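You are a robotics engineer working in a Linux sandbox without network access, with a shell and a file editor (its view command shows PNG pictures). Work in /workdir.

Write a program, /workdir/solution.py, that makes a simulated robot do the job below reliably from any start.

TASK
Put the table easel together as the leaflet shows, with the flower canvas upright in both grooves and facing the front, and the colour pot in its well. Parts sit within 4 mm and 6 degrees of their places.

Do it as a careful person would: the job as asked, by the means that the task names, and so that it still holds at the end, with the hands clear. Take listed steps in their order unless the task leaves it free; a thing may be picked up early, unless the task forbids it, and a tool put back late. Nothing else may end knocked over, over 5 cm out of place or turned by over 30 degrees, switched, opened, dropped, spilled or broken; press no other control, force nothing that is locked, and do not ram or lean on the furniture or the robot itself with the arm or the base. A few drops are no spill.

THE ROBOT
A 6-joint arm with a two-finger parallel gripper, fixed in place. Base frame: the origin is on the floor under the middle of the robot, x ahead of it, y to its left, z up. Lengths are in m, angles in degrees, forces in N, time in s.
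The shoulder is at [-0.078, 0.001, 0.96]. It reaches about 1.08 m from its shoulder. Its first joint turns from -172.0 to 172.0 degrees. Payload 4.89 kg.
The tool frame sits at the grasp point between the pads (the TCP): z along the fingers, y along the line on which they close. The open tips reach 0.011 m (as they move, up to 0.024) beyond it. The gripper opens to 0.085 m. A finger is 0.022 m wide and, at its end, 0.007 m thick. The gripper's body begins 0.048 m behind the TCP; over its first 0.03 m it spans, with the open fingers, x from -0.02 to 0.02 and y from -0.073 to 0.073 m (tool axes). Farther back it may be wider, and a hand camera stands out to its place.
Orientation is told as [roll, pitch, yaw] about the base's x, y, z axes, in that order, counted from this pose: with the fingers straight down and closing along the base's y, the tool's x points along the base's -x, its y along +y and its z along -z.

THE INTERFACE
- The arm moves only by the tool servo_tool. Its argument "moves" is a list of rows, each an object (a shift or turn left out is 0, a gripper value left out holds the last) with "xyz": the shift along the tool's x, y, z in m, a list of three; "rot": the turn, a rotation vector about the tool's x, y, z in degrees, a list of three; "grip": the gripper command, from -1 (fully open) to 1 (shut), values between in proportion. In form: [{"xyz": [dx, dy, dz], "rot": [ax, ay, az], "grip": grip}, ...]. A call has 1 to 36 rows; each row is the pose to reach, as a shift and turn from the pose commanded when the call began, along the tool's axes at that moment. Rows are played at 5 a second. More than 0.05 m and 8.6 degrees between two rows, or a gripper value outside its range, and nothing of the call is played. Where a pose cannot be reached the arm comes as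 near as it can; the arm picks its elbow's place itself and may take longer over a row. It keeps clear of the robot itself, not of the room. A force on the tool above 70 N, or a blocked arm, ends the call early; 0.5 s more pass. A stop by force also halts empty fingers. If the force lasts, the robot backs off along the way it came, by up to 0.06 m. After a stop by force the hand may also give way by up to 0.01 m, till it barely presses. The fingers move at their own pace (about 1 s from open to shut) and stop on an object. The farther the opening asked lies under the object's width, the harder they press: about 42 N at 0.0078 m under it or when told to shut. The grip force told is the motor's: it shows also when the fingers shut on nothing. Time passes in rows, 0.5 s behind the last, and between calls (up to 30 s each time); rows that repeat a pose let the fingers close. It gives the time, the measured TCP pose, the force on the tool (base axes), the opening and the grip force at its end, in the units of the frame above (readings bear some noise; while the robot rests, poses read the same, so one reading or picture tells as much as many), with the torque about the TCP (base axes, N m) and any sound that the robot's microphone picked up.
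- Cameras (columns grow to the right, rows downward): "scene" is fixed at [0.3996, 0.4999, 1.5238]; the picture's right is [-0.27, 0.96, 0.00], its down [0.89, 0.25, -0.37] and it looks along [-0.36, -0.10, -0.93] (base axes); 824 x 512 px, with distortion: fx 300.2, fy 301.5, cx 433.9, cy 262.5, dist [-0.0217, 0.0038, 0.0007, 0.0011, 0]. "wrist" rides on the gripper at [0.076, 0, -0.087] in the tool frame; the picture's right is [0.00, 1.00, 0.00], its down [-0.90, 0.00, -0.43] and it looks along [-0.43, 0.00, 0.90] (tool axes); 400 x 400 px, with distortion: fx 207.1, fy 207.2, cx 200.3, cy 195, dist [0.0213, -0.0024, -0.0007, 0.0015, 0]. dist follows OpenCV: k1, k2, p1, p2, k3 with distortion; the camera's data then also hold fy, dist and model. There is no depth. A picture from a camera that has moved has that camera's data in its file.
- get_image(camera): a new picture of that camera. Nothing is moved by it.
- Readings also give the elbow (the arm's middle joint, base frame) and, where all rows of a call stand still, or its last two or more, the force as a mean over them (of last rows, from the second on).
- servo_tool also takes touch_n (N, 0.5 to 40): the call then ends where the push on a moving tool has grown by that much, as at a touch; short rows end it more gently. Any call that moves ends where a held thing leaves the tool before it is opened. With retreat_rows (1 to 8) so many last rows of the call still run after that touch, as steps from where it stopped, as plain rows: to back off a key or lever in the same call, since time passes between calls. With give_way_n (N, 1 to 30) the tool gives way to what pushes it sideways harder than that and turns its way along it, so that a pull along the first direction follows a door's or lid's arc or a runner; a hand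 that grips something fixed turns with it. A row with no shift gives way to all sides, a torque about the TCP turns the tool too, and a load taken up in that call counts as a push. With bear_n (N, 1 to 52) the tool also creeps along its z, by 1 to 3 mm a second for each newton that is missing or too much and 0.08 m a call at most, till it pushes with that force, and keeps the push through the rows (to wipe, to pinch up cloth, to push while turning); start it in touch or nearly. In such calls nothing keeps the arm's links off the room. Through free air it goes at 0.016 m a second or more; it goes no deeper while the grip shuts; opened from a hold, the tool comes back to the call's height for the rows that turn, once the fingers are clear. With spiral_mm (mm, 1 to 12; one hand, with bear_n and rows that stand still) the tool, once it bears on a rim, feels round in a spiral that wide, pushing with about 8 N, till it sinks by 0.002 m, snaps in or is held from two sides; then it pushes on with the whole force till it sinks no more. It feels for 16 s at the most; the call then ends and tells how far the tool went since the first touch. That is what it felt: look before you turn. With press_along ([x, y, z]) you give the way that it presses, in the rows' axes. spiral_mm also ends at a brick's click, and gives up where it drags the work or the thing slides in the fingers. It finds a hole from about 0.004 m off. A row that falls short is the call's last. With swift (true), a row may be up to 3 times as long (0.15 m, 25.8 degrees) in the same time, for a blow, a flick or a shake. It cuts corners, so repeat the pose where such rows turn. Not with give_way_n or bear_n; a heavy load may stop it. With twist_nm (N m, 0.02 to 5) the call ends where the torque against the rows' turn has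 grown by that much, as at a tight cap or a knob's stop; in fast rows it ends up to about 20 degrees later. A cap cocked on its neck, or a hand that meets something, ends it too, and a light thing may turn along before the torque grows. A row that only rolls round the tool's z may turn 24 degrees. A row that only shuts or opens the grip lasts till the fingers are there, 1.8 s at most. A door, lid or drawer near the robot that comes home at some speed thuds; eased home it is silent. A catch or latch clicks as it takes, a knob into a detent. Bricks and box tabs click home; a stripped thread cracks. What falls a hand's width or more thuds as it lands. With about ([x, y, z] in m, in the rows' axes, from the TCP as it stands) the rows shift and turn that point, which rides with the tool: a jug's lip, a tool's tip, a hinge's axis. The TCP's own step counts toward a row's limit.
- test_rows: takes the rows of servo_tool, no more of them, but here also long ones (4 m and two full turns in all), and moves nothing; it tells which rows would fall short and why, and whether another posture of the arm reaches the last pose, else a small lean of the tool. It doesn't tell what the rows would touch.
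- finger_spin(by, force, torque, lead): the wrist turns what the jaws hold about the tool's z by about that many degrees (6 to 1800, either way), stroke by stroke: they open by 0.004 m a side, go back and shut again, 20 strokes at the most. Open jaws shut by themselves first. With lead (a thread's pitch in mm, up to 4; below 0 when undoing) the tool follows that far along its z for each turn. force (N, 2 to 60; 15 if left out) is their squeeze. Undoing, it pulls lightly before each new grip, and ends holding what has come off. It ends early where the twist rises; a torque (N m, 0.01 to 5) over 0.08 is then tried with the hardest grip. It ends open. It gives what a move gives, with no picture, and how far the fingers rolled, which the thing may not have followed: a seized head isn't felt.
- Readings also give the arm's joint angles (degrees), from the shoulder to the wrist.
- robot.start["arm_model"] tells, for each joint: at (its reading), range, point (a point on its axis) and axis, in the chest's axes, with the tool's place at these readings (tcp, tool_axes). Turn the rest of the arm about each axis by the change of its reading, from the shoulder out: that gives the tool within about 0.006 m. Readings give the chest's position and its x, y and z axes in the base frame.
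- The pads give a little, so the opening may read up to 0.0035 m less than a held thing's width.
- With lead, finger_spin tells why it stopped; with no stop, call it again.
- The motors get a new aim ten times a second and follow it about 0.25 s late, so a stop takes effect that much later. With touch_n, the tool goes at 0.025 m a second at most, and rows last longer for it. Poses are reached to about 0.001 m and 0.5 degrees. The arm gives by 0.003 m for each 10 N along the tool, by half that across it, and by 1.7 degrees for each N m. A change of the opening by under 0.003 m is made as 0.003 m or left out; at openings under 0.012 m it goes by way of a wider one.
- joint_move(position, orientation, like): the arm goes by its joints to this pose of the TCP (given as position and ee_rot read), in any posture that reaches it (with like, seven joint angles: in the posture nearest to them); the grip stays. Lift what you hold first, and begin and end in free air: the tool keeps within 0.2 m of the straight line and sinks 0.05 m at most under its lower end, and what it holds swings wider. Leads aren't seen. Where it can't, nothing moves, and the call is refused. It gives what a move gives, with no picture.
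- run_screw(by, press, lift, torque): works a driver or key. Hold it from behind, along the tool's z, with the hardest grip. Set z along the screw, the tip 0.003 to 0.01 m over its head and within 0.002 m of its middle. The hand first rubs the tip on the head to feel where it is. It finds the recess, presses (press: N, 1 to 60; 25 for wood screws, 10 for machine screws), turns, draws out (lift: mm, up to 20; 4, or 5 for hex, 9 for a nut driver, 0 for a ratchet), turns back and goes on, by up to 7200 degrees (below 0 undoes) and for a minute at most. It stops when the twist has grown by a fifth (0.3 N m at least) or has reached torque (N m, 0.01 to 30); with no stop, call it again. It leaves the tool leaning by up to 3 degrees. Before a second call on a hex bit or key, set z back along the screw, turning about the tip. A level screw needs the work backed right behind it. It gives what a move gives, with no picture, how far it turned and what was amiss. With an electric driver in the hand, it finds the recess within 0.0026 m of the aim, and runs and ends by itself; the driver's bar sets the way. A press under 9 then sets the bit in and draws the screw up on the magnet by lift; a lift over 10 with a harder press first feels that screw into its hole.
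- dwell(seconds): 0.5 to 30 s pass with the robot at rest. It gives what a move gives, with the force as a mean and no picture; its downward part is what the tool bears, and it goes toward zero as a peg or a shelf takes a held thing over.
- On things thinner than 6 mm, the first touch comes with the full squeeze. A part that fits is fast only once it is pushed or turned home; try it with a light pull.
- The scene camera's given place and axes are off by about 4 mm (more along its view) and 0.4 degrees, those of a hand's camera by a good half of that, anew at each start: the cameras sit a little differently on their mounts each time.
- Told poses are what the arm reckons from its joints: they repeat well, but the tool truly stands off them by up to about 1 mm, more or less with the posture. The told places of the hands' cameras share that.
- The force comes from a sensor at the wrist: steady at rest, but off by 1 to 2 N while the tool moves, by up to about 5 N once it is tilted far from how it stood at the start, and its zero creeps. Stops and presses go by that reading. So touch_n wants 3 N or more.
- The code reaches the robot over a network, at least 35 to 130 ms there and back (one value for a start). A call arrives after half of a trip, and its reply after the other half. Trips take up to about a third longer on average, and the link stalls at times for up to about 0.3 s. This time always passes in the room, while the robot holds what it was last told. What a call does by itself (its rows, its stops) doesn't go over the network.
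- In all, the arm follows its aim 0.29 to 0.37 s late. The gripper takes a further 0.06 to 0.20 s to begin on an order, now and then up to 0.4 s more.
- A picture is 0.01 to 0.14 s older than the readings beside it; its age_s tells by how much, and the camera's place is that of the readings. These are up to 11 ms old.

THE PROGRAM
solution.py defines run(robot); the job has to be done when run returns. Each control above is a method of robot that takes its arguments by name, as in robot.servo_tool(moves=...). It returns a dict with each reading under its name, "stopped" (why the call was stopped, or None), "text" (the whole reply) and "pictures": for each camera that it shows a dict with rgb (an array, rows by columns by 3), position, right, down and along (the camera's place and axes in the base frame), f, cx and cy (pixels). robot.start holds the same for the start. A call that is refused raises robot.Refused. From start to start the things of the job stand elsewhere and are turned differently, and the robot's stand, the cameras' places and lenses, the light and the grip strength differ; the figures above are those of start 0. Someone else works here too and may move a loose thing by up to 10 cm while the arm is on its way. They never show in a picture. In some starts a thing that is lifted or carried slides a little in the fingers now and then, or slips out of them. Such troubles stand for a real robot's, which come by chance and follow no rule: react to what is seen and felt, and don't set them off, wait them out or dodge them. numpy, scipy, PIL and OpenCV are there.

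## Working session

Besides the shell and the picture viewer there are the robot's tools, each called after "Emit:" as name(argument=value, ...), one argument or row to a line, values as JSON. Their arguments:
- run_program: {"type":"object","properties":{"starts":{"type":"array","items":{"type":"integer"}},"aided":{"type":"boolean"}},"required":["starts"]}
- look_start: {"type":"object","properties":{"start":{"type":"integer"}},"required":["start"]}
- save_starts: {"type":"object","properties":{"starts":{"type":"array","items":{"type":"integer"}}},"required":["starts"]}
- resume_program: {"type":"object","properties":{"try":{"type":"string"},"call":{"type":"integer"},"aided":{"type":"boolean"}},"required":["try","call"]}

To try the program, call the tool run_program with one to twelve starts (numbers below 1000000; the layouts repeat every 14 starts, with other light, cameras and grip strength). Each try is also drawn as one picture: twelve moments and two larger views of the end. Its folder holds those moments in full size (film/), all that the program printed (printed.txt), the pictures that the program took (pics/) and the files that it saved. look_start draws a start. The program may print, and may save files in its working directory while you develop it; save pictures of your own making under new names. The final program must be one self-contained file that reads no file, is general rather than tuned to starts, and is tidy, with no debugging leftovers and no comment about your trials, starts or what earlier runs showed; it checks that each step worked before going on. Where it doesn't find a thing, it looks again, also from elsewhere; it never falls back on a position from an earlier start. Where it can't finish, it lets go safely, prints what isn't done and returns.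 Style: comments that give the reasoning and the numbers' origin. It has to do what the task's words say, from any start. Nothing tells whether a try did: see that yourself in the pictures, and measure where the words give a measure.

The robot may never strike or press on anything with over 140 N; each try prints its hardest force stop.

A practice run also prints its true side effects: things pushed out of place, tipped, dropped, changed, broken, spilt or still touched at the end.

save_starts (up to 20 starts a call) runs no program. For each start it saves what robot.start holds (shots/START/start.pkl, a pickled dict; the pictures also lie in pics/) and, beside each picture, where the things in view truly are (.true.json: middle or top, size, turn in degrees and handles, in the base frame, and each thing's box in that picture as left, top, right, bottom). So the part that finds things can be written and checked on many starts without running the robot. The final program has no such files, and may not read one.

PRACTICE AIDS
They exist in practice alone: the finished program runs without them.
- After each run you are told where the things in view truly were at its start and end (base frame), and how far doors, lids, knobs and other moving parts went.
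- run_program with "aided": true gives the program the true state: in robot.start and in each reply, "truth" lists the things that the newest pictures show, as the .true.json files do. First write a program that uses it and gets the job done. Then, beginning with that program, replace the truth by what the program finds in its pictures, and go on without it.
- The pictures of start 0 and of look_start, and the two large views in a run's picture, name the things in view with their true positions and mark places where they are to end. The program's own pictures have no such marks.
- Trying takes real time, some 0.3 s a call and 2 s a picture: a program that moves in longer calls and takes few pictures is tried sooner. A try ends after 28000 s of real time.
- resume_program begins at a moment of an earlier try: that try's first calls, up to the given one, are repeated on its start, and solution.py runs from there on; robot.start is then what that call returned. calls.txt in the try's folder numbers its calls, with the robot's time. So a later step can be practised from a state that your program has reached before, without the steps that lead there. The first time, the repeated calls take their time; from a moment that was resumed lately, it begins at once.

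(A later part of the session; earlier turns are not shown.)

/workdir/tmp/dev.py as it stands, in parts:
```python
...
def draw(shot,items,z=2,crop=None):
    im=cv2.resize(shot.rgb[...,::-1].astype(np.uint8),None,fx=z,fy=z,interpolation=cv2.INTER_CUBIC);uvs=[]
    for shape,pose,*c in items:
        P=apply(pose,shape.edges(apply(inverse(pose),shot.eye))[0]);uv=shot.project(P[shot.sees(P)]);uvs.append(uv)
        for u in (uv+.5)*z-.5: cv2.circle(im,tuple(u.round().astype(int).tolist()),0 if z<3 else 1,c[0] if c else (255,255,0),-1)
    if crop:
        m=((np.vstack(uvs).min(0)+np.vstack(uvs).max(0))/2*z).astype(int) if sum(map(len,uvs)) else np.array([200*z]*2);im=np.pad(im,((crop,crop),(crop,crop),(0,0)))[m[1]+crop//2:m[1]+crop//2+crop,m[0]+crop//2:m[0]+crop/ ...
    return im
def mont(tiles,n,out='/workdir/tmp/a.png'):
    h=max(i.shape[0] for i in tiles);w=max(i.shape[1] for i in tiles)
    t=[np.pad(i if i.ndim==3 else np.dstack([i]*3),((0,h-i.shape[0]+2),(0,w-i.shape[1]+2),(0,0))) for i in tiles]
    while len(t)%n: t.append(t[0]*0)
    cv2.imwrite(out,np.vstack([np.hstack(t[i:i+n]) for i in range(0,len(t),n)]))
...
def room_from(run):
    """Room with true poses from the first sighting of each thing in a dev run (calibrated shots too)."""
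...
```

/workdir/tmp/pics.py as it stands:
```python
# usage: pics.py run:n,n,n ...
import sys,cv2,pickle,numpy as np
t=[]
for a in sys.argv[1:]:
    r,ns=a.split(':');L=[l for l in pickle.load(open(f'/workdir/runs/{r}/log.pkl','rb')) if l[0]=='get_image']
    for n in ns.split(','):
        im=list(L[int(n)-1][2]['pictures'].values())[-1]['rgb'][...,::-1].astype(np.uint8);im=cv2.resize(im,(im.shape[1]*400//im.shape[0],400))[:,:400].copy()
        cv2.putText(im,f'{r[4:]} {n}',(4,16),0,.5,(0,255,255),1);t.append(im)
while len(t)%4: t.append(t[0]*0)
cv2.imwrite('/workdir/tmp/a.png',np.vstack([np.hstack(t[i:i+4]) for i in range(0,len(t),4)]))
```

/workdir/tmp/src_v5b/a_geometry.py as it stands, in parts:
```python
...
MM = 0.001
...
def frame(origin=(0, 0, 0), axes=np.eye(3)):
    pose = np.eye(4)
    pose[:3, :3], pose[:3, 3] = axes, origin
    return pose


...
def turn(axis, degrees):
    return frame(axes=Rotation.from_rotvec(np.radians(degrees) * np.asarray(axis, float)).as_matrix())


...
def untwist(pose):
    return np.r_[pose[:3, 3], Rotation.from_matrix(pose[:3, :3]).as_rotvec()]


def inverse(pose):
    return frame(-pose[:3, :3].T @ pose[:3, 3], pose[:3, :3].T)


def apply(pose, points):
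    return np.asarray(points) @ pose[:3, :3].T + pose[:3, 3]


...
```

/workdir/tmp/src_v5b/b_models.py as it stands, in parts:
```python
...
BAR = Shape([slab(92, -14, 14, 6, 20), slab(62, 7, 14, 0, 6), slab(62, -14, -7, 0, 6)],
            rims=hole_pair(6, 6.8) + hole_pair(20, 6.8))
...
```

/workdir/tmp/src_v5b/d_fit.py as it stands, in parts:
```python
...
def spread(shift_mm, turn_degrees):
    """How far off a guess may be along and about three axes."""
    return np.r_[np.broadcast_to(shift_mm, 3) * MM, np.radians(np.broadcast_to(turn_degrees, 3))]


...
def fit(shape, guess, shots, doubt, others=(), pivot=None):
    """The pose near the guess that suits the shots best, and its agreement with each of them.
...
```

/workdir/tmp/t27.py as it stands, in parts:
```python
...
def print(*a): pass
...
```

```bash
cd /workdir && python3 tmp/pics.py 038_start307:149,151,161,162,164,182,183,184 && awk '/#459 picture/{f=1} f' runs/038_start307/trace.txt | grep -v "judge foot\|servo" | awk '/^judge/{j=$0; n++; next} {if(n){print "   (" n " judges) last: " j; n=0}; print}' | cut -c1-200 | head -70
```

```text
   #459 picture 184
   (4 judges) last: judge canvas [77.6 77.8] [86.4 89.3] at [597.  458.2 839.7] tilt 0.1 yaw -44.6
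misfit foot 0.00 [-0.  0. -0.]
misfit right post 0.18 [-0.4 -0.2  0.6]
misfit left post 0.16 [-0.2  0.4  0.4]
misfit ledge 0.26 [-0.4 -0.7  0.6]
misfit canvas 1.17 [ 2.9 -1.  -3.6]
===== correct canvas 0
!! Trouble: the canvas sits off its place, where the fingers can't get at it.
   #461 picture 185
   #463 picture 186
   (4 judges) last: judge canvas [77.1 75.6] [86.8 88.5] at [597.2 458.4 839.5] tilt 0.1 yaw -44.6
misfit foot 0.00 [-0.  0.  0.]
misfit right post 0.18 [-0.4 -0.3  0.6]
misfit left post 0.19 [-0.4  0.4  0.5]
misfit ledge 0.21 [-0.4 -0.6  0.4]
misfit canvas 1.20 [ 2.9 -0.6 -3.8]
===== correct canvas 0
!! Trouble: the canvas sits off its place, where the fingers can't get at it.
   #465 picture 187
   #467 picture 188
   (4 judges) last: judge canvas [76.7 75.2] [87.1 88. ] at [597.3 458.4 839.5] tilt 0.0 yaw -44.5
misfit foot 0.00 [-0.  0. -0.]
misfit right post 0.20 [-0.4 -0.2  0.6]
misfit left post 0.17 [-0.4  0.3  0.4]
misfit ledge 0.22 [-0.5 -0.6  0.5]
misfit canvas 1.21 [ 3.  -0.7 -3.8]
===== mount clamp bar 0
   #469 picture 189
   #471 picture 190
   #473 picture 191
   #475 picture 192
   (53 judges) last: judge colour pot [81.2 84.4 76.4 81.9] [ 99.6 100.   99.9  99.8] at [489.9 354.8 768.1] tilt 0.0 yaw -45.0
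stopover 7.492832979993592 44.92364875508348 44.985286978424035 0
   #478 picture 193
   (2 judges) last: judge clamp bar [83.2 83.9 81.1 85.  87.1] [99.1 98.1 98.8 98.9 99.1] at [595.  462.7 898.5] tilt 178.8 yaw 134.8
   #481 picture 194
   (1 judges) last: judge clamp bar [81.2] [98.1] at [594.7 462.8 898.1] tilt 179.0 yaw 134.8
   #483 picture 195
truth at [594.7 462.4 898.5] tilt 178.8 yaw 134.7
   (1 judges) last: judge clamp bar [78.8] [90.4] at [-3.1 -0.2 21. ] tilt 44.7 yaw -0.3
truth2 at [594.4 462.5 898.4] tilt 178.9 yaw 134.9
   #485 picture 196
truth at [594.4 462.6 952.9] tilt 178.8 yaw 134.9
hold  0.00 px still 0.98 [ 0.   0.   0.6  0.   0.4 -0. ]
   #487 picture 197
truth at [454.4 391.  867.9] tilt 90.1 yaw -116.4
hold  0.03 px still 0.86 [-1.4  0.1  0.5 -0.2  0.3 -0.1]
   #494 picture 198
   #496 picture 199
   #498 picture 200
   #500 picture 201
   (66 judges) last: judge colour pot [85.2 77.2 77.9 80.8] [ 96.5  99.8 100.  100. ] at [489.9 354.8 768.1] tilt 0.0 yaw -45.0
direct 7.752281997987094 45.02821793295004 44.991156584261496
   #504 picture 202
   (3 judges) last: judge clamp bar [96.3 92.  84.6 87.6 95.8] [88.6 66.8 91.7 89.1 88.2] at [455.3 389.6 840.5] tilt 90.0 yaw 20.1
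   #507 picture 203
   (1 judges) last: judge clamp bar [97.4] [79.1] at [455.5 389.2 840.6] tilt 90.1 yaw 15.5
   #509 picture 204
truth at [455.2 389.6 840.5] tilt 90.1 yaw -168.5
   (1 judges) last: judge clamp bar [95.9] [84.8] at [-14.1  -0.1   3.6] tilt 134.9 yaw 179.9
truth2 at [455.3 389.4 840.7] tilt 90.2 yaw 139.0
   #511 picture 205
truth at [455.4 389.2 865.7] tilt 90.2 yaw 156.5
hold  0.00 px still 0.99 [ 0.   0.   0.   0.  -0.1  0. ]
   #513 picture 206
truth at [595.3 461.2 951.3] tilt 2.4 yaw -45.4
hold SLID 0.43 px still 0.59 [ 2.9 -0.2 -0.6 -0.6 -1.3  0.3]
   (1 judges) last: judge clamp bar [95.1] [94.] at [-11.7  -0.3   5.2] tilt 134.1 yaw -179.7
truth2 at [593.1 463.1 952. ] tilt 1.7 yaw -45.7
```

View /workdir/tmp/a.png

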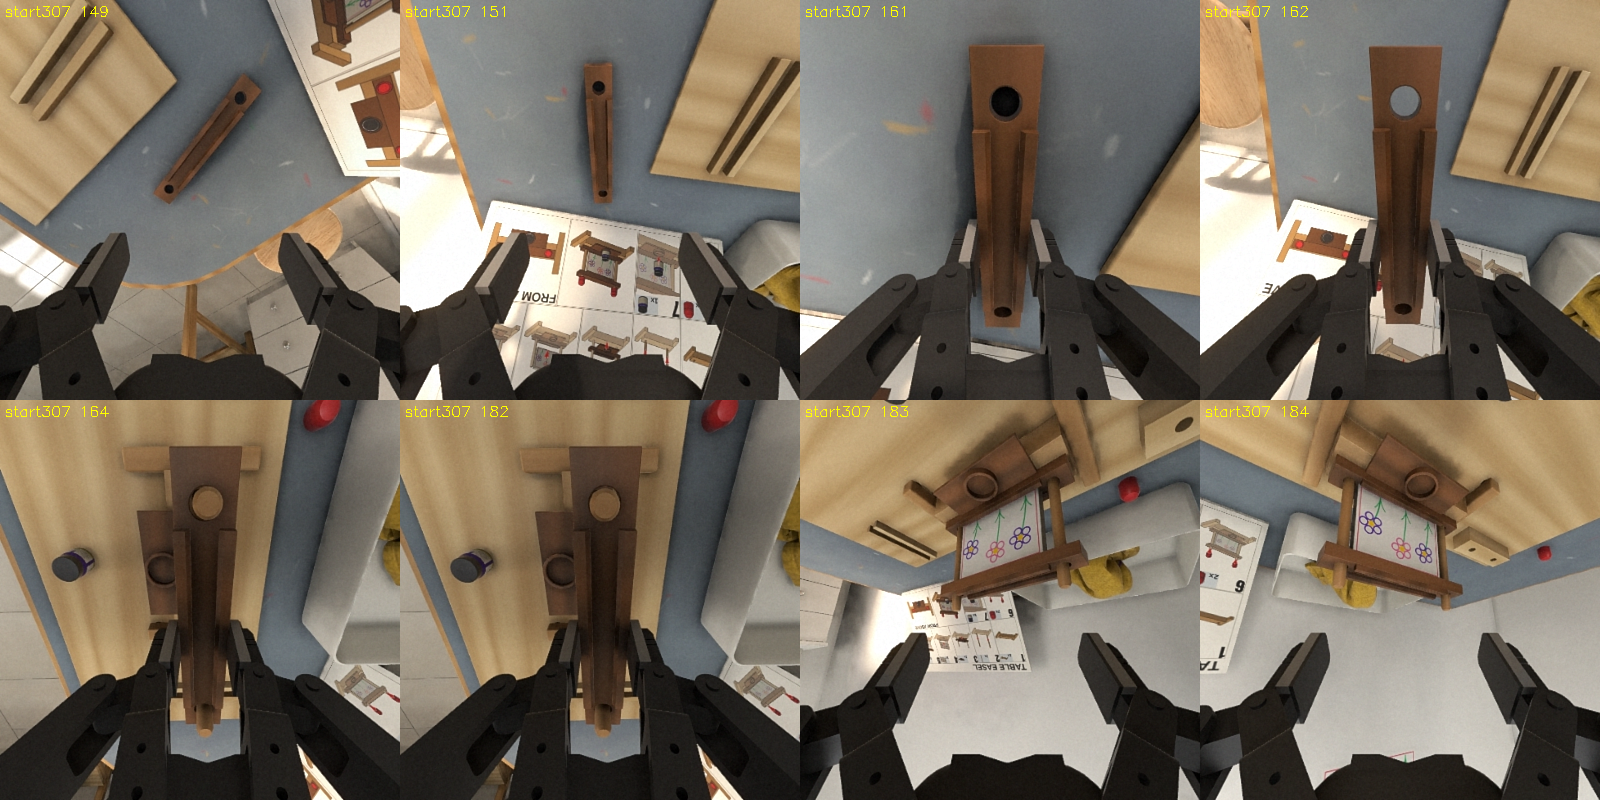

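```bash
cd /workdir && cat tmp/dev.py && cat src/c_vision.py src/d_fit.py
```

```text
import glob,pickle,json,time,sys,os
for f in sorted(glob.glob('/workdir/src/[a-y]_*.py')): exec(compile(open(f).read(),f,'exec'))
np.set_printoptions(precision=3,suppress=True,linewidth=200)
def ori(e): return Rotation.from_euler('xyz',e,degrees=True).as_matrix()@np.diag([-1.,1,-1])
class Replay:
    """Feeds a logged try back to the program."""
    class Refused(Exception): pass
    def __init__(s,run):
        s.log=pickle.load(open(f'/workdir/runs/{run}/log.pkl','rb'));s.start=s.log[0][2];s.k=0
    def __getattr__(s,name):
        def call(**kw):
            s.k+=1
            if s.k>=len(s.log): raise StopIteration('log ended')
            n,k,r=s.log[s.k]
            if n!=name: raise StopIteration(f'diverged at {s.k}: {name} vs {n}')
            return r
        return call
def shots_of(run):
    R=Replay(run);arm=Arm(R);out=[]
    while R.k+1<len(R.log):
        n,k,r=R.log[R.k+1]
        if n=='get_image':
            s=arm.shoot() if k['camera']=='wrist' else arm.scene();s.truth=r.get('truth');s.call=R.k;out.append(s)
        else: R.k+=1;arm._read(r)
    return arm,out
def draw(shot,items,z=2,crop=None):
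    im=cv2.resize(shot.rgb[...,::-1].astype(np.uint8),None,fx=z,fy=z,interpolation=cv2.INTER_CUBIC);uvs=[]
    for shape,pose,*c in items:
        P=apply(pose,shape.edges(apply(inverse(pose),shot.eye))[0]);uv=shot.project(P[shot.sees(P)]);uvs.append(uv)
        for u in (uv+.5)*z-.5: cv2.circle(im,tuple(u.round().astype(int).tolist()),0 if z<3 else 1,c[0] if c else (255,255,0),-1)
    if crop:
        m=((np.vstack(uvs).min(0)+np.vstack(uvs).max(0))/2*z).astype(int) if sum(map(len,uvs)) else np.array([200*z]*2);im=np.pad(im,((crop,crop),(crop,crop),(0,0)))[m[1]+crop//2:m[1]+crop//2+crop,m[0]+crop//2:m[0]+crop//2+crop]
    return im
def mont(tiles,n,out='/workdir/tmp/a.png'):
    h=max(i.shape[0] for i in tiles);w=max(i.shape[1] for i in tiles)
    t=[np.pad(i if i.ndim==3 else np.dstack([i]*3),((0,h-i.shape[0]+2),(0,w-i.shape[1]+2),(0,0))) for i in tiles]
    while len(t)%n: t.append(t[0]*0)
    cv2.imwrite(out,np.vstack([np.hstack(t[i:i+n]) for i in range(0,len(t),n)]))
RUNS=['010_start0']+['011_start%d'%n for n in (15,16,17,18,47,20,21,22,23,24,25,26)]
SH={'post':POST,'knob':KNOB,'ledge':LEDGE,'canvas':CANVAS,'bar':BAR,'pot':POT}
def true_pose(t):
    sh=SH[t['name'].split()[-1]];P=frame(t['centre'])@turn(Z,t['yaw'])
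    if t['tilt']>60: P=P@turn(X,90)
    elif t['tilt']>5: P=P@turn(Y,-t['tilt'])
    return sh,P@frame(-sh.middle)
def data():
    D={}
    if os.path.exists('/workdir/tmp/mounts.pkl'): M=pickle.load(open('/workdir/tmp/mounts.pkl','rb'))
    else: M={}
    for run in RUNS:
        arm,S=shots_of(run);T={}
        for s in S:
            for t in s.truth:
                if 'yaw' in t: T[(t['name'],tuple(t['centre']))]=t
        b=[t for t in T.values() if 'board' in t['name']][0];B=frame([*b['centre'][:2],.749])
        if run not in M: M[run]=calibrate(S[3:9],arm.mount,FOOT,B@FOOT_ON_BOARD,[])[0]
        for s in S: s.camera=s.tool@M[run]
        D[run]=(S,[t for t in T.values() if t['name'].split()[-1] in SH],B)
    pickle.dump(M,open('/workdir/tmp/mounts.pkl','wb'))
    return D
def note(*a): pass
def err(*a): pass
def room_from(run):
    """Room with true poses from the first sighting of each thing in a dev run (calibrated shots too)."""
    arm,S=shots_of(run)
    import re
    m=[l for l in open(f'/workdir/runs/{run}/trace.txt') if l.startswith('calibrated')][0]
    arm.mount=arm.told_mount@twist(np.array(re.search(r'\[(.*?)\]',m).group(1).split(),float)/1000)
    for s in S:
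        if s.tool is not None: s.camera=s.tool@arm.mount
    room=Room(arm);m=[l for l in open(f'/workdir/runs/{run}/trace.txt') if l.startswith('board [')][0]
    room.set_board(twist(np.array(re.search(r'\[(.*?)\]',m).group(1).split(),float)/1000));room.foot.pose=room.board@FOOT_ON_BOARD
    return arm,room,S


# ----------------------------------------------------------------------------
# Pictures
# ----------------------------------------------------------------------------

def camera_frame(picture):
    axes = np.array([picture["right"], picture["down"], picture["along"]]).T
    return frame(picture["position"], Rotation.from_matrix(axes).as_matrix())


class Shot:
    """A picture freed of its lens distortion, with the place it was taken from."""

    def __init__(self, picture, camera, tool=None, gap=None):
        self.camera, self.tool, self.gap = camera, tool, gap
        self.focal = np.array([picture["f"], picture.get("fy", picture["f"])])
        self.centre = np.array([picture["cx"], picture["cy"]])
        self.size = np.array(picture["rgb"].shape[1::-1])
        matrix = np.array([[self.focal[0], 0, self.centre[0]], [0, self.focal[1], self.centre[1]], [0, 0, 1]])
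        maps = cv2.initUndistortRectifyMap(matrix, np.array(picture.get("dist", np.zeros(5))), None, matrix,
                                           tuple(self.size), cv2.CV_32FC1)
        self.rgb = cv2.remap(np.asarray(picture["rgb"], np.float32), *maps, cv2.INTER_CUBIC,
                             borderMode=cv2.BORDER_REPLICATE).clip(0, 255)
        # In logarithms, brightness and colour cast are mere offsets.
        self.log = np.log(cv2.GaussianBlur(self.rgb, (0, 0), 0.7) + 6)
        self.masks = {}  # material: its likeness in each pixel, once worked out

    @property
    def eye(self):
        return self.camera[:3, 3]

    def project(self, points):
        local = apply(inverse(self.camera), points)
        return local[..., :2] / np.maximum(local[..., 2:], 1e-4) * self.focal + self.centre

    def sees(self, points, others=(), border=5):
        """Which points lie in the picture, hidden neither by the hand nor by the other (shape, pose)s."""
        pixels = self.project(points)
        seen = ((pixels > border) & (pixels < self.size - 1 - border)).all(-1)
        covers = [(shape, pose, -0.7 * MM) for shape, pose in others]
        if self.tool is not None:
            covers.append((hand(self.gap)[0], self.tool, 1 * MM))
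        for shape, pose, margin in covers:
            back = inverse(pose)
            seen[seen] = ~shape.hides(apply(back, points[seen]), apply(back, self.eye), margin)
        return seen

    def sample(self, image, points):
        pixels = self.project(points).clip(-1, 1e4).astype(np.float32)
        return cv2.remap(image, pixels[..., 0], pixels[..., 1], cv2.INTER_LINEAR, borderMode=cv2.BORDER_REPLICATE)


def ramp(values, low, high):
    return np.clip((values - low) / (high - low), 0, 1).astype(np.float32)


def warmth(shot):
    """Red over blue: about 0.7 higher on the pine board than on the grey table or the floor."""
    warm = shot.log[..., 0] - shot.log[..., 2]
    return ramp(warm - np.percentile(warm[shot.log[..., 1] > np.log(60)], 25), 0.15, 0.5)


def board_colour(shots, board):
    points = Chart(board, 0.3, 0.13, 0.01).points
    return np.median(np.vstack([shot.sample(shot.log, points)[shot.sees(points)] for shot in shots]), axis=0)


def likeness(shot, white_point, material):
    """How much each pixel looks like the material (0 to 1), judged against the board's colour.

    Typical (red, blue, light) from hand-camera pictures: board (0, 0, 0), table (-0.25, 0.37, -0.2),
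    beech (0.13, -0.13, -0.45), walnut (0.15, 0.03, -0.7), knob (0.95, 0.3, -1.1),
    pot lid (-0.16, 0.32, -0.8), canvas (-0.09, 0.22, -0.15). The yellow shirt has a blue of -0.6.
    """
    colour = shot.log - white_point
    light = colour[..., 1]
    red, blue = colour[..., 0] - light, colour[..., 2] - light
    scarlet = ramp(red, 0.4, 0.65)
    off_line = red + 0.62 * blue  # the board, the table and their blends all have this near 0
    if material == "red":
        return scarlet
    if material == "walnut":
        return ramp(off_line, 0.06, 0.12) * ramp(blue, 0.34, 0.24) * ramp(light, -0.15, -0.4) * (1 - scarlet)
    if material == "beech":
        return ramp(blue, -0.02, -0.08) * ramp(blue, -0.42, -0.3) * ramp(off_line, 0.16, 0.1)
    if material == "pot":  # the lid's side is nearly black, and takes on the tint of the board that lights it
        bluish = ramp(blue, 0.1, 0.22) * ramp(red, -0.24, -0.2) * ramp(light, -0.2, -0.5) * (1 - scarlet)
        return np.maximum(bluish, ramp(light, -1.1, -1.4) * ramp(red, 0.1, 0.04))
    # Where a lamp has driven the picture's red to its limit, the canvas looks less red than it is.
    reddish = np.maximum(ramp(red, -0.23, -0.18), ramp(shot.rgb[..., 0], 225, 245))
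    return ramp(blue, 0.06, 0.14) * reddish * ramp(light, -0.9, -0.6)


def edge_field(shot):
    """The picture's edges as vectors at twice their angle, so that like edges add up and clutter cancels."""
    grey = shot.rgb.mean(2)
    down, right = np.gradient(grey) / (grey + 60)
    twice, clearness = 2 * np.arctan2(right, -down), np.pad(ramp(np.hypot(down, right), 0.015, 0.06)[5:-5, 5:-5], 5)
    return cv2.GaussianBlur(np.dstack([clearness * np.cos(twice), clearness * np.sin(twice)]), (0, 0), 2)


# ----------------------------------------------------------------------------
# Coarse search: pictures are laid flat on a level plane and matched with footprints
# ----------------------------------------------------------------------------

class Chart:
    """A level grid of square cells round the origin of a frame."""

    def __init__(self, pose, half_x, half_y, cell):
        self.pose, self.cell = pose, cell
        xs, ys = (np.arange(-round(half / cell), round(half / cell) + 1) * cell for half in (half_x, half_y))
        self.local = np.stack([*np.meshgrid(xs, ys), np.zeros((len(ys), len(xs)))], -1)
        self.points = apply(pose, self.local)

    def paint(self, shots, feature, others=()):
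        """The feature's mean over the shots in each cell, and the number of shots that see the cell."""
        total, count = np.zeros((2, *self.points.shape[:2]), np.float32)
        for shot in shots:
            seen = shot.sees(self.points, others)
            total += seen * shot.sample(feature(shot), self.points)
            count += seen
        return total / np.maximum(count, 1), count

    def match(self, values, known, footprint, radius, band, yaws):
        """The best score in each cell, and its yaw: how much more of the feature lies on the
        footprint than in a band round it. Unseen cells count for half a miss."""
        stamp = Chart(np.eye(4), radius + band, radius + band, self.cell).local
        best, best_yaw = np.full(values.shape, -np.inf), np.zeros(values.shape)
        signed = np.where(known, values - 0.5, 0).astype(np.float32)
        for yaw in yaws:
            inside = footprint(apply(turn(Z, -yaw), stamp))
            around = ~inside & (ndimage.distance_transform_edt(~inside) * self.cell <= band)
            kernel = inside / inside.sum() - around / around.sum()
            score = cv2.filter2D(signed, -1, kernel.astype(np.float32), borderType=cv2.BORDER_CONSTANT)
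            best_yaw[score > best] = yaw
            best = np.maximum(best, score)
        return best, best_yaw

    def peaks(self, score, yaw, count, spacing):
        """The highest local maxima as (score, pose)."""
        top = np.argwhere(score == ndimage.maximum_filter(score, 2 * round(spacing / self.cell) + 1))
        top = sorted(map(tuple, top), key=lambda cell: -score[cell])[:count]
        return [(score[cell], self.pose @ frame(self.local[cell]) @ turn(Z, yaw[cell])) for cell in top]


def guess_board(shots):
    """The likeliest place of the work board within the arm's reach, as (score, pose)."""
    chart = Chart(shift(z=USUAL_BOARD_HEIGHT), 1.2, 1.2, 0.01)
    values, count = chart.paint(shots, warmth)
    score, yaw = chart.match(values, count > 0, lambda points: BOARD.distance(points - 4 * MM * Z) < 0,
                             BOARD.radius, 0.025, range(0, 180, 3))
    score, pose = chart.peaks(score, yaw, 1, 0.1)[0]
    # The board is laid out for whoever stands in front of it.
    return score, pose if pose[:2, 1] @ pose[:2, 3] > 0 else pose @ turn(Z, 180)


# ----------------------------------------------------------------------------
# Fine fit: a model's edges are pulled onto the edges in the pictures
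# ----------------------------------------------------------------------------

class Edges:
    """A model's visible edge points in one shot, with the picture's edge strength across each."""

    STEP = 0.25  # px between samples

    def __init__(self, shot, shape, pose, others, reach):
        points, tangents = shape.edges(apply(inverse(pose), shot.eye))
        points, tangents = apply(pose, points), tangents @ pose[:3, :3].T
        seen = shot.sees(points, others)
        self.points, tangents = points[seen], tangents[seen]
        pixels = shot.project(self.points)
        run = shot.project(self.points + 0.01 * MM * tangents) - pixels
        along = unit(run)
        across = along[:, ::-1] * [1, -1]
        # Points that crowd within a pixel tell no more than one would.
        self.weight = np.minimum(np.linalg.norm(run, axis=1) * shape.spacing / (0.01 * MM) / 2, 1)
        # How many pixels each point moves across its edge for a metre's shift in the room.
        local, pull = apply(inverse(shot.camera), self.points), across * shot.focal
        self.slope = (np.c_[pull, -(pull * local[:, :2]).sum(1) / local[:, 2]] / local[:, 2:]) @ shot.camera[:3, :3].T
        self.reach = reach
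        self.offsets = np.arange(-reach - 1.5, reach + 1.6, self.STEP)
        self.strength = np.zeros((len(pixels), len(self.offsets)))
        if len(pixels):
            line = pixels[:, None] + self.offsets[:, None] * across[:, None]
            colours = sum(cv2.remap(shot.rgb, (line + k * along[:, None]).astype(np.float32), None, cv2.INTER_CUBIC,
                                    borderMode=cv2.BORDER_REPLICATE) for k in (-1, 0, 1)) / 3
            change = np.linalg.norm(ndimage.gaussian_filter1d(colours, 2.0, axis=1, order=1), axis=2) / self.STEP
            # Contrast against the local brightness, so that dark wood counts like pale wood.
            self.strength = change / (colours.mean((1, 2))[:, None] + 60)

    def jacobian(self, pivot):
        """Pixels across the edge for a small shift along and turn about the pivot's axes."""
        axes = pivot[:3, :3]
        return np.c_[self.slope @ axes, np.cross(self.points - pivot[:3, 3], self.slope) @ axes]

    def nearest(self):
        """For each point the offset of the likeliest picture edge, and how clear that edge is (0 to 1)."""
        strength, inner = self.strength, self.strength[:, 6:-6]
        peak = np.pad(inner * ((inner >= strength[:, 5:-7]) & (inner > strength[:, 7:-5])), ((0, 0), (6, 6)))
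        k = (peak * np.exp(-(self.offsets / self.reach) ** 2)).argmax(1).clip(1, len(self.offsets) - 2)
        rows = np.arange(len(k))
        before, top, after = (strength[rows, k + d] for d in (-1, 0, 1))
        between = (0.5 * (before - after) / np.minimum(before - 2 * top + after, -1e-9)).clip(-1, 1)
        # Wood grain and sensor noise stay below a contrast of about 0.015 a pixel.
        return self.offsets[k] + between * self.STEP, ramp(peak[rows, k], 0.015, 0.06)

    def normal_equations(self, jacobian):
        offset, clearness = self.nearest()
        weight = self.weight * clearness / (1 + (offset / (0.4 * self.reach)) ** 2)
        return jacobian.T @ (jacobian * weight[:, None]), jacobian.T @ (weight * offset)

    def support(self, shifts):
        """How much edge the points would lie on after each of these shifts (columns, in px)."""
        edge = ndimage.gaussian_filter1d(np.minimum(self.strength, 0.12), 2.0, axis=1)
        edge -= edge.mean(1, keepdims=True)
        edge[:, [0, -1]] = 0
        k = np.rint((shifts - self.offsets[0]) / self.STEP).astype(int).clip(0, len(self.offsets) - 1)
        return self.weight @ np.take_along_axis(edge, k, 1)

    def agreement(self):
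        """The share of the points that lie on a picture edge."""
        offset, clearness = self.nearest()
        return float(self.weight @ (np.sqrt(clearness) * (np.abs(offset) < 1)) / (self.weight.sum() + 3))


def spread(shift_mm, turn_degrees):
    """How far off a guess may be along and about three axes."""
    return np.r_[np.broadcast_to(shift_mm, 3) * MM, np.radians(np.broadcast_to(turn_degrees, 3))]


def best_trial(merit, doubt):
    """The step with the most merit among random ones, drawn ever closer round the best so far."""
    best, random = np.zeros(6), np.random.default_rng(0)
    for narrowing, count in ((1, 1200), (0.35, 400), (0.12, 200), (0.04, 100)):
        trials = np.vstack([best, best + random.normal(size=(count, 6)) * doubt * narrowing])
        best = trials[np.argmax(merit(trials))]
    return best


def fit(shape, guess, shots, doubt, others=(), pivot=None):
    """The pose near the guess that suits the shots best, and its agreement with each of them.

    The doubt is the guess's spread in the pivot's axes; by default the room's, at the shape's middle.
    """
    pivot = frame(apply(guess, shape.middle)) if pivot is None else pivot

    def moved(step):
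        return pivot @ twist(step) @ inverse(pivot) @ guess

    def merit(trials):
        support = sum(sight.support(sight.jacobian(pivot) @ trials.T) for sight in sights)
        return support - 0.01 * (((step + trials) / doubt) ** 2).sum(1)

    # Random trials first, as near edges would trap a plain descent.
    step = np.zeros(6)
    for scale in (1.0, 0.4):
        sights = [Edges(shot, shape, moved(step), others, 4 + 10 * scale) for shot in shots]
        step += best_trial(merit, doubt * scale)
    for reach in (2.5, 2, 1.5, 1.5, 1.5):
        # The errors along one edge are alike, so that each point counts only as one with 1.5 px of noise.
        hessian, gradient = np.diag((1.5 / doubt) ** 2), -step * (1.5 / doubt) ** 2
        for shot in shots:
            sight = Edges(shot, shape, moved(step), others, reach)
            h, g = sight.normal_equations(sight.jacobian(pivot))
            hessian, gradient = hessian + h, gradient + g
        step += np.linalg.solve(hessian, gradient)
    return moved(step), [Edges(shot, shape, moved(step), others, 1.5).agreement() for shot in shots]


def calibrate(shots, mount, shape, pose, others):
    """The camera's true place on the hand and a still thing's pose, from shots taken all round it."""
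    doubt = np.r_[spread(4, 0.4), spread(20, (0.05, 0.05, 3))]
    step, pivot = np.zeros(12), frame(pose[:3, 3])
    # Each shot is fitted by itself first, as the mount's error shifts the thing differently in each.
    poses = [fit(shape, pose, [shot], spread(5, (0.3, 0.3, 1.5)), others)[0] for shot in shots]
    sights = [Edges(shot, shape, own, others, 1.5) for shot, own in zip(shots, poses)]
    for round_ in range(6):
        placed = pivot @ twist(step[6:]) @ inverse(pivot) @ pose
        hessian, gradient = np.diag((1.5 / doubt) ** 2), -step * (1.5 / doubt) ** 2
        for k, shot in enumerate(shots):
            sight = sights[k] if round_ == 0 else Edges(shot, shape, placed, others, 2 if round_ < 3 else 1.5)
            jacobian = np.c_[-sight.jacobian(shot.camera), sight.jacobian(pivot)]
            h, g = sight.normal_equations(jacobian)
            if round_ == 0:
                g = g + h[:, 6:] @ untwist(inverse(pivot) @ poses[k] @ inverse(pose) @ pivot)
            hessian, gradient = hessian + h, gradient + g
        step += np.linalg.solve(hessian, gradient)
        for shot in shots:
            shot.camera = shot.tool @ mount @ twist(step[:6])
    return mount @ twist(step[:6]), pivot @ twist(step[6:]) @ inverse(pivot) @ pose
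```

```bash
cd /workdir && cat > tmp/t57.py <<'E'
exec(open('/workdir/tmp/dev.py').read())
arm,room,S=room_from('038_start307')
print(room.board[:3,3])
shots=S[149:153]
def P(x,y,z,yaw,roll): return frame(np.array([x,y,z])*MM)@turn(Z,yaw)@turn(X,roll)@frame(-BAR.middle)
t=[]
for roll in (180,0):
    p,a=fit(BAR,P(925,219,750,56,roll),shots,spread(3,3))
    print(roll,apply(p,BAR.middle),a,untwist(inverse(P(925,219,750,56,roll))@p)*[1e3,1e3,1e3,57.3,57.3,57.3])
    t+=[draw(s,[(BAR,p)],z=4,crop=620) for s in shots[:3]]
mont(t,3)
E
python3 tmp/t57.py
```

```text
[0.554 0.419 0.748]
180 [0.925 0.219 0.75 ] [0.8860520752069294, 0.793340013577068, 0.8282786868595752, 0.9287695384109668] [-0.115  0.136  0.251 -0.237  0.023 -0.1  ]
0 [0.924 0.218 0.748] [0.7191628695441407, 0.9241969318188646, 0.8767316290475518, 0.7528756246702268] [-1.548 -0.231 -1.584 -0.498  2.035  0.198]
```

View /workdir/tmp/a.png

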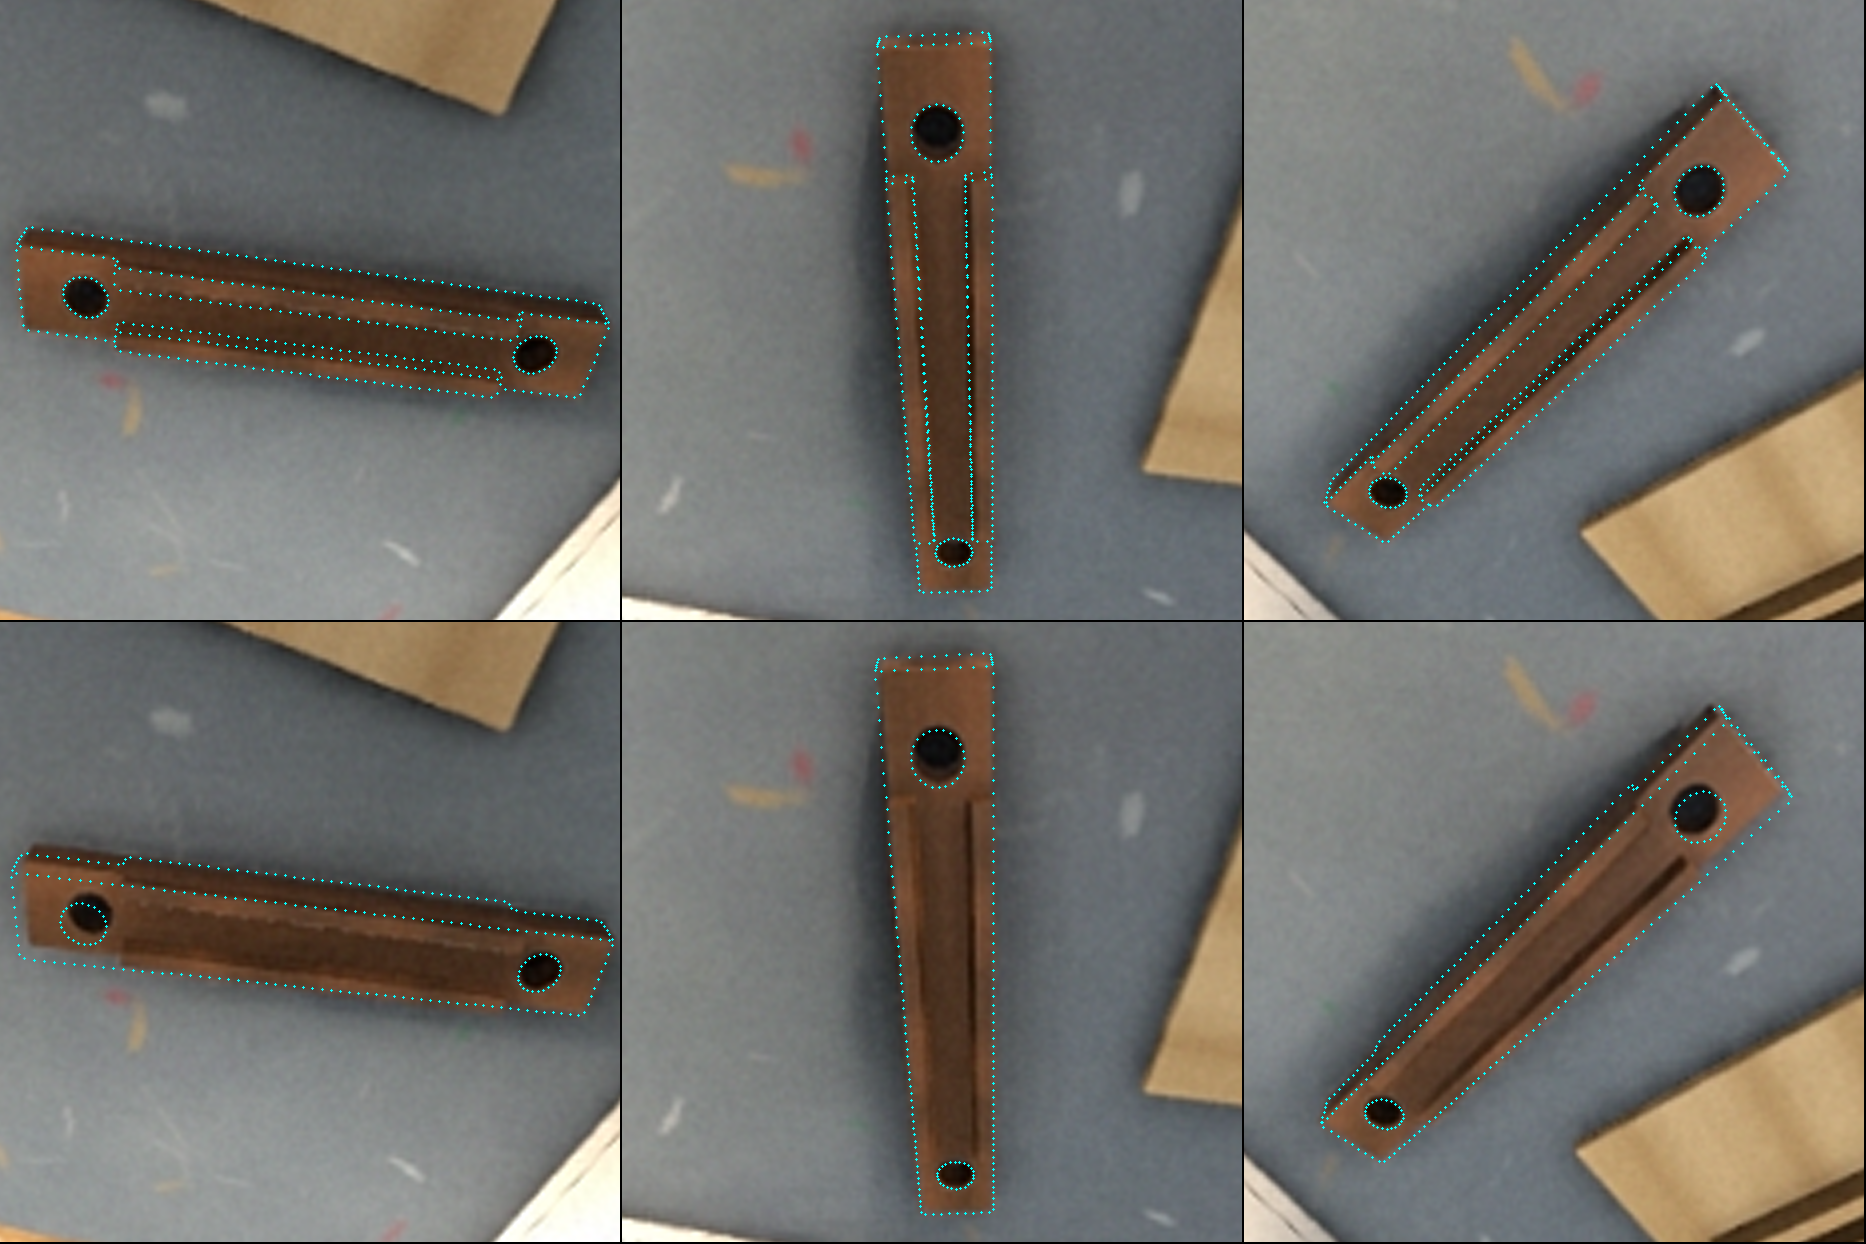

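```bash
cd /workdir && for s in 306 304 307; do echo "== $s"; awk '/DROP left/{f=1} f' runs/038_start$s/trace.txt | grep -v "servo" | awk '/picture/{printf "P%s ", $3; next} /^judge left post/{print; next} /^judge/{next} {print}' | cut -c1-150 | awk '{ if ($0 ~ /^judge left post/) {n++; split($0,a,/[][]/); na=split(a[2],x," "); nb=split(a[4],y," "); m=0; for(i=1;i<=na;i++) m+=x[i]/na; mn=100; for(i=1;i<=nb;i++) if(y[i]+0<mn) mn=y[i]+0; if (m*mn/100>25) print m*mn/100, $0 } else print }' | head -40; done
```

```text
== 306
DROP left post row 5 of 10 at [-98.7   3.9 139.1]
   #107 dwell t=266.9 n=1 {'seconds': 2} p=[0.3955, 0.6003, 0.9594] r=[0.0, -0.2, 47.4] F=[-0.8, -0.2, -0.2] gap=0.0  
P45 !! Trouble: dropped.
P46 P47 P48 judge left post [33.8 20.3] [9.  7.4] at [301.7 627.7 833.7] tilt 1.5 yaw 0.0
30.2993 judge left post [43.1] [70.3] at [870.5 350.4 745.6] tilt 89.7 yaw 23.4
31.6354 judge left post [43.1] [73.4] at [870.5 350.4 745.6] tilt 90.3 yaw 23.4
26.535 judge left post [36.6] [72.5] at [874.9 352.  757.2] tilt 91.3 yaw 9.8
P49 P50 P51 P52 judge left post [42.1 25.8] [15. 20.] at [303.4 624.9 833.7] tilt 0.8 yaw 0.0
P53 P54 P55 P56 judge left post [39.3 11.4 60. ] [3.4 0.2 0. ] at [299.9 643.9 833.8] tilt 1.3 yaw 0.3
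!! Trouble: the left post is not to be found.
P57 P58 misfit foot 0.00 [-0. -0.  0.]
misfit right post 0.11 [0.3 0.2 0.2]
===== mount left post -1
P59 P60 P61 judge left post [38.  20.3] [10.4 11.1] at [304.6 626.4 833.7] tilt 0.6 yaw -0.0
32.8976 judge left post [46.4] [70.9] at [871.  350.1 745.6] tilt 89.7 yaw 24.1
26.1999 judge left post [38.7] [67.7] at [875.2 352.  757.6] tilt 89.1 yaw 10.6
34.4288 judge left post [46.4] [74.2] at [871.  350.1 745.6] tilt 90.3 yaw 24.1
30.4096 judge left post [41.6] [73.1] at [874.6 351.9 757.2] tilt 91.5 yaw 9.6
P62 P63 P64 P65 judge left post [46.2 23. ] [23.6  2.1] at [314.3 627.5 833.9] tilt 0.8 yaw -0.0
P66 P67 P68 P69 judge left post [33.  16.5 66.1] [ 3.  10.8  0. ] at [306.8 643.9 833.7] tilt 2.1 yaw -0.0
!! Trouble: the left post is not to be found.
P70 P71 P72 judge left post [46.4 21.6] [13.3 14.3] at [305.8 623.6 833.7] tilt 1.2 yaw 0.0
30.13 judge left post [46.] [65.5] at [869.9 350.3 745.6] tilt 89.7 yaw 23.1
28.5753 judge left post [43.1] [66.3] at [872.7 351.6 756.2] tilt 86.9 yaw 8.4
32.062 judge left post [46.] [69.7] at [869.9 350.3 745.6] tilt 90.3 yaw 23.1
31.1182 judge left post [43.1] [72.2] at [872.7 351.6 756.2] tilt 93.0 yaw 8.4
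P73 P74 P75 P76 judge left post [45.  20.7] [24.6  1. ] at [314.1 628.8 833.8] tilt 0.7 yaw -0.0
P77 P78 P79 P80 judge left post [38.1 11.  53.2] [ 3.4 11.   0. ] at [310.5 644.1 833.8] tilt 1.2 yaw 0.1
!! Trouble: the left post is not to be found.
P81 P82 misfit foot 0.00 [-0. -0.  0.]
misfit right post 0.17 [0.6 0.3 0.3]
===== mount left post -1
P83 P84 P85 judge left post [45.2 21.3] [11.  11.2] at [303.4 626.2 833.7] tilt 1.0 yaw -0.0
P86 P87 P88 P89 judge left post [31.1 26.9] [26.   1.7] at [319.9 630.6 833.9] tilt 1.2 yaw -0.1
P90 P91 P92 P93 judge left post [37.3 12.1 58.8] [2.9 0.8 0. ] at [299.8 643.6 833.8] tilt 1.3 yaw 0.2
!! Trouble: the left post is not to be found.
P94 P95 P96 judge left post [38.2 19.6] [5.7 6.9] at [300.6 627.5 833.7] tilt 1.3 yaw 0.1
25.534 judge left post [34.] [75.1] at [1022.1  408.   759.2] tilt 89.1 yaw -152.6
P97 P98 P99 P100 judge left post [36.8 25.5] [26.2  0.6] at [314.3 631.  834. ] tilt 1.0 yaw -0.0
P101 P102 P103 P104 judge left post [35.4  8.2 62.5] [2.9 0.3 0.2] at [300.  643.6 833.7] tilt 1.6 yaw 0.1
== 304
DROP left post row 9 of 10 at [-72.4   0.4 139.8]
   #98 dwell t=251.0 n=1 {'seconds': 2} p=[0.4731, 0.6453, 0.9602] r=[0.3, 0.0, 45.2] F=[0.3, 0.6, -0.1] gap=0.0  
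P41 !! Trouble: dropped.
P42 P43 P44 judge left post [38.4 23. ] [ 7.  14.8] at [355.5 675.1 833.2] tilt 0.2 yaw -0.0
P45 P46 P47 P48 judge left post [60.7 32.1] [0.1 2.5] at [356.7 691.4 833.3] tilt 0.6 yaw 0.0
25.816 judge left post [53.1 58.9] [46.1 63.1] at [771.6 649.2 754. ] tilt 89.9 yaw 46.8
P49 P50 P51 P52 judge left post [43.6 17.9 52.1] [ 0.9 12.4  0. ] at [357.9 692.  833.2] tilt 0.4 yaw 0.1
!! Trouble: the left post is not to be found.
P53 P54 misfit foot 0.00 [-0.  0. -0.]
misfit right post 0.09 [0.1 0.1 0.3]
===== mount left post -1
P55 P56 P57 judge left post [38.8 24.5] [ 7.5 15.1] at [355.7 675.3 833.2] tilt 0.1 yaw -0.0
31.9545 judge left post [40.5] [78.9] at [924.  398.9 745. ] tilt 89.6 yaw 17.7
29.374 judge left post [38.] [77.3] at [927.1 400.2 754.3] tilt 86.2 yaw 8.1
33.3315 judge left post [40.5] [82.3] at [924.  398.9 745. ] tilt 90.3 yaw 17.7
28.282 judge left post [35.8] [79.] at [927.4 400.3 754.5] tilt 93.5 yaw 8.2
P58 P59 P60 P61 judge left post [58.5 28.4] [0.4 3.3] at [356.5 691.  833.2] tilt 1.0 yaw 0.0
28.668 judge left post [56.6 59.7] [49.3 62.1] at [771.8 647.5 754. ] tilt 89.8 yaw 63.3
26.5164 judge left post [56.6 59.7] [45.6 59.2] at [771.8 647.5 754. ] tilt 90.2 yaw 63.3
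28.8463 judge left post [55.9 61.6] [49.1 60.7] at [771.8 648.3 754. ] tilt 89.8 yaw 64.8
28.3131 judge left post [56.9 58.9] [48.9 58.9] at [771.9 649.  753.9] tilt 88.8 yaw 83.9
27.025 judge left post [55.9 61.6] [46.  59.1] at [771.8 648.3 754. ] tilt 90.2 yaw 64.8
26.7264 judge left post [57.  58.2] [46.4 58.7] at [771.9 649.  753.9] tilt 91.2 yaw 83.9
P62 P63 P64 P65 judge left post [37.4 17.5 66.2] [ 1.6 12.8  0. ] at [357.2 692.6 833.2] tilt 2.0 yaw 0.1
!! Trouble: the left post is not to be found.
P66 P67 P68 judge left post [31.4 25.7] [ 6.9 14.9] at [356.5 674.8 833.2] tilt 0.5 yaw -0.0
29.6487 judge left post [41.7] [71.1] at [920.6 399.5 745.1] tilt 89.7 yaw 20.2
29.6205 judge left post [40.3] [73.5] at [922.4 400.8 754.7] tilt 86.7 yaw 7.8
30.8997 judge left post [41.7] [74.1] at [920.6 399.5 745.1] tilt 90.3 yaw 20.2
30.1847 judge left post [40.3] [74.9] at [922.4 400.8 754.7] tilt 93.3 yaw 7.8
63.8097 judge left post [59.9 62.6 81.8] [93.7 98.3 99.5] at [532.4 616.8 754.2] tilt 89.8 yaw 20.7
52.0332 judge left post [76.9 77.2 81.7] [66.2 72.7 96.7] at [533.3 608.7 755.3] tilt 91.6 yaw 177.1
62.5158 judge left post [59.9 62.6 81.8] [91.8 98.3 99.8] at [532.4 616.8 754.2] tilt 90.2 yaw 20.7
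52.3577 judge left post [76.8 77.2 82.2] [66.5 73.8 96.9] at [533.3 608.7 755.3] tilt 88.4 yaw 177.1
P69 P70 P71 P72 judge left post [21.4  8.7 30.9] [19.3  1.4  0.2] at [354.8 673.4 833.2] tilt 1.7 yaw -0.0
37.3312 judge left post [51.4 50.7 75.8 59.5] [62.9 98.6 96.2 97.2] at [520.5 612.4 752.3] tilt 85.5 yaw 95.3
78.2826 judge left post [92.7 95.5 97.3 97.3] [100.   92.7  91.6  81.8] at [491.1 664.2 859.1] tilt 161.2 yaw 21.3
32.2922 judge left post [35.5 33.4 82.5 60.7] [60.9 95.4 93.9 96.9] at [556.9 612.9 752.2] tilt 94.5 yaw 91.3
74.7333 judge left post [93.5 94.1 93.7 91.9] [100.   94.   94.5  80.1] at [489.8 663.  854.1] tilt 18.7 yaw -176.0
44.1554 judge left post [55.3 59.  88.9 63.6] [66.2 98.  93.7 97.8] at [560.7 618.4 748.3] tilt 86.7 yaw 93.5
== 307
DROP left post row 7 of 10 at [-71.9  -0.1 139.8]
   #98 dwell t=246.4 n=1 {'seconds': 2} p=[0.5439, 0.511, 0.9596] r=[-0.3, -0.1, 45.2] F=[-0.4, 0.0, 0.5] gap=0.0  
P41 !! Trouble: dropped.
P42 P43 P44 judge left post [58.3 23.6] [ 9.2 11.8] at [483.2 615.8 833.2] tilt 0.7 yaw -45.0
30.736 judge left post [54.4] [56.5] at [1000.1   28.3  745.2] tilt 90.3 yaw -149.1
26.1244 judge left post [54.2] [48.2] at [998.2  38.  756.1] tilt 90.6 yaw -136.4
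30.8448 judge left post [54.4] [56.7] at [1000.1   28.3  745.2] tilt 89.7 yaw -149.1
26.7206 judge left post [54.2] [49.3] at [998.2  38.  756.1] tilt 89.4 yaw -136.4
P45 P46 P47 P48 judge left post [49.6 29.7] [17.3  7.2] at [486.7 618.1 833.4] tilt 1.1 yaw -45.0
42.1247 judge left post [96.9 92. ] [44.6 57.6] at [419.6 457.7 754.1] tilt 89.8 yaw 112.5
42.6375 judge left post [97.  92.5] [45.  56.7] at [421.  458.8 757.5] tilt 88.6 yaw 121.9
42.597 judge left post [96.9 92. ] [45.1 54.2] at [419.6 457.7 754.1] tilt 90.2 yaw 112.5
42.6375 judge left post [97.  92.5] [45.  53.9] at [421.  458.8 757.5] tilt 91.4 yaw 121.9
43.5204 judge left post [56.3 69.3] [69.3 72.3] at [431.5 495.7 814.1] tilt 152.1 yaw 77.8
44.6394 judge left post [57.8 68.3] [70.8 72.6] at [425.9 496.9 805.6] tilt 28.1 yaw -124.0
43.7803 judge left post [62.  66.2] [68.8 68.3] at [433.  497.2 818.2] tilt 27.8 yaw -160.6
39.3956 judge left post [54.9 64.3] [71.5 66.1] at [440.5 498.7 831.9] tilt 151.2 yaw -159.8
39.5592 judge left post [59.3 65.1] [65.8 63.6] at [425.5 492.7 800.3] tilt 152.6 yaw -144.8
45.8541 judge left post [96.2 92.5] [48.6 59.7] at [418.1 456.4 750.3] tilt 90.8 yaw 31.5
42.4897 judge left post [47.1 70.6] [75.  72.2] at [443.9 499.6 838.6] tilt 28.1 yaw -25.0
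44.0496 judge left post [95.6 86.8] [48.3 54.4] at [423.8 461.8 765.3] tilt 101.4 yaw -142.6
42.0127 judge left post [91.9 88.8] [46.5 55.1] at [416.8 462.1 754. ] tilt 92.9 yaw 117.3
43.1355 judge left post [54.  61.8] [74.5 77.9] at [414.9 496.  786.7] tilt 27.8 yaw 51.1
37.2968 judge left post [42.2 69.3] [66.9 69.6] at [448.9 498.3 845. ] tilt 152.1 yaw -69.2
39.0586 judge left post [60.6 60.7] [64.4 64.8] at [417.6 491.6 786.3] tilt 152.5 yaw 158.0
39.0999 judge left post [86.  83.3 63.9] [56.8 60.2 50.3] at [416.2 477.4 768.9] tilt 69.6 yaw 28.9
46.6089 judge left post [96.9 91.8] [49.4 59.9] at [418.9 457.3 752.5] tilt 90.8 yaw 31.5
45.5952 judge left post [97.  91.8] [48.3 62.2] at [418.9 457.3 752.5] tilt 89.2 yaw 31.5
38.916 judge left post [48.9 63.9] [69.  71.1] at [426.2 495.8 804.8] tilt 27.8 yaw -123.6
38.7218 judge left post [50.7 61.7] [68.9 70.5] at [426.4 495.3 804.8] tilt 152.3 yaw -123.6
44.16 judge left post [96.2 87.8] [48.  54.2] at [424.2 462.3 766.4] tilt 101.0 yaw -142.8
42.0669 judge left post [96.2 87.9] [45.7 53. ] at [424.2 462.3 766.4] tilt 79.0 yaw -142.8
46.8472 judge left post [97.  91.9] [49.6 60. ] at [419.6 457.7 754. ] tilt 90.1 yaw 31.6
46.7528 judge left post [97.  91.9] [49.5 59.9] at [419.3 457.6 753.4] tilt 91.1 yaw 31.5
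45.8083 judge left post [97.  91.9] [48.5 62.2] at [419.6 457.7 754. ] tilt 89.9 yaw 31.6
45.7138 judge left post [97.  91.9] [48.4 62.1] at [419.3 457.6 753.4] tilt 88.9 yaw 31.5
43.447 judge left post [96.9 92. ] [46.  55.3] at [419.6 457.8 754.2] tilt 90.3 yaw -148.2
44.016 judge left post [95.6 87.8] [48.  54.1] at [424.4 462.4 766.9] tilt 100.9 yaw -142.8
40.6135 judge left post [96.9 92. ] [43. 55.] at [419.6 457.8 754.2] tilt 89.7 yaw -148.2
41.9986 judge left post [95.6 87.8] [45.8 53. ] at [424.4 462.4 766.9] tilt 79.1 yaw -142.8
```

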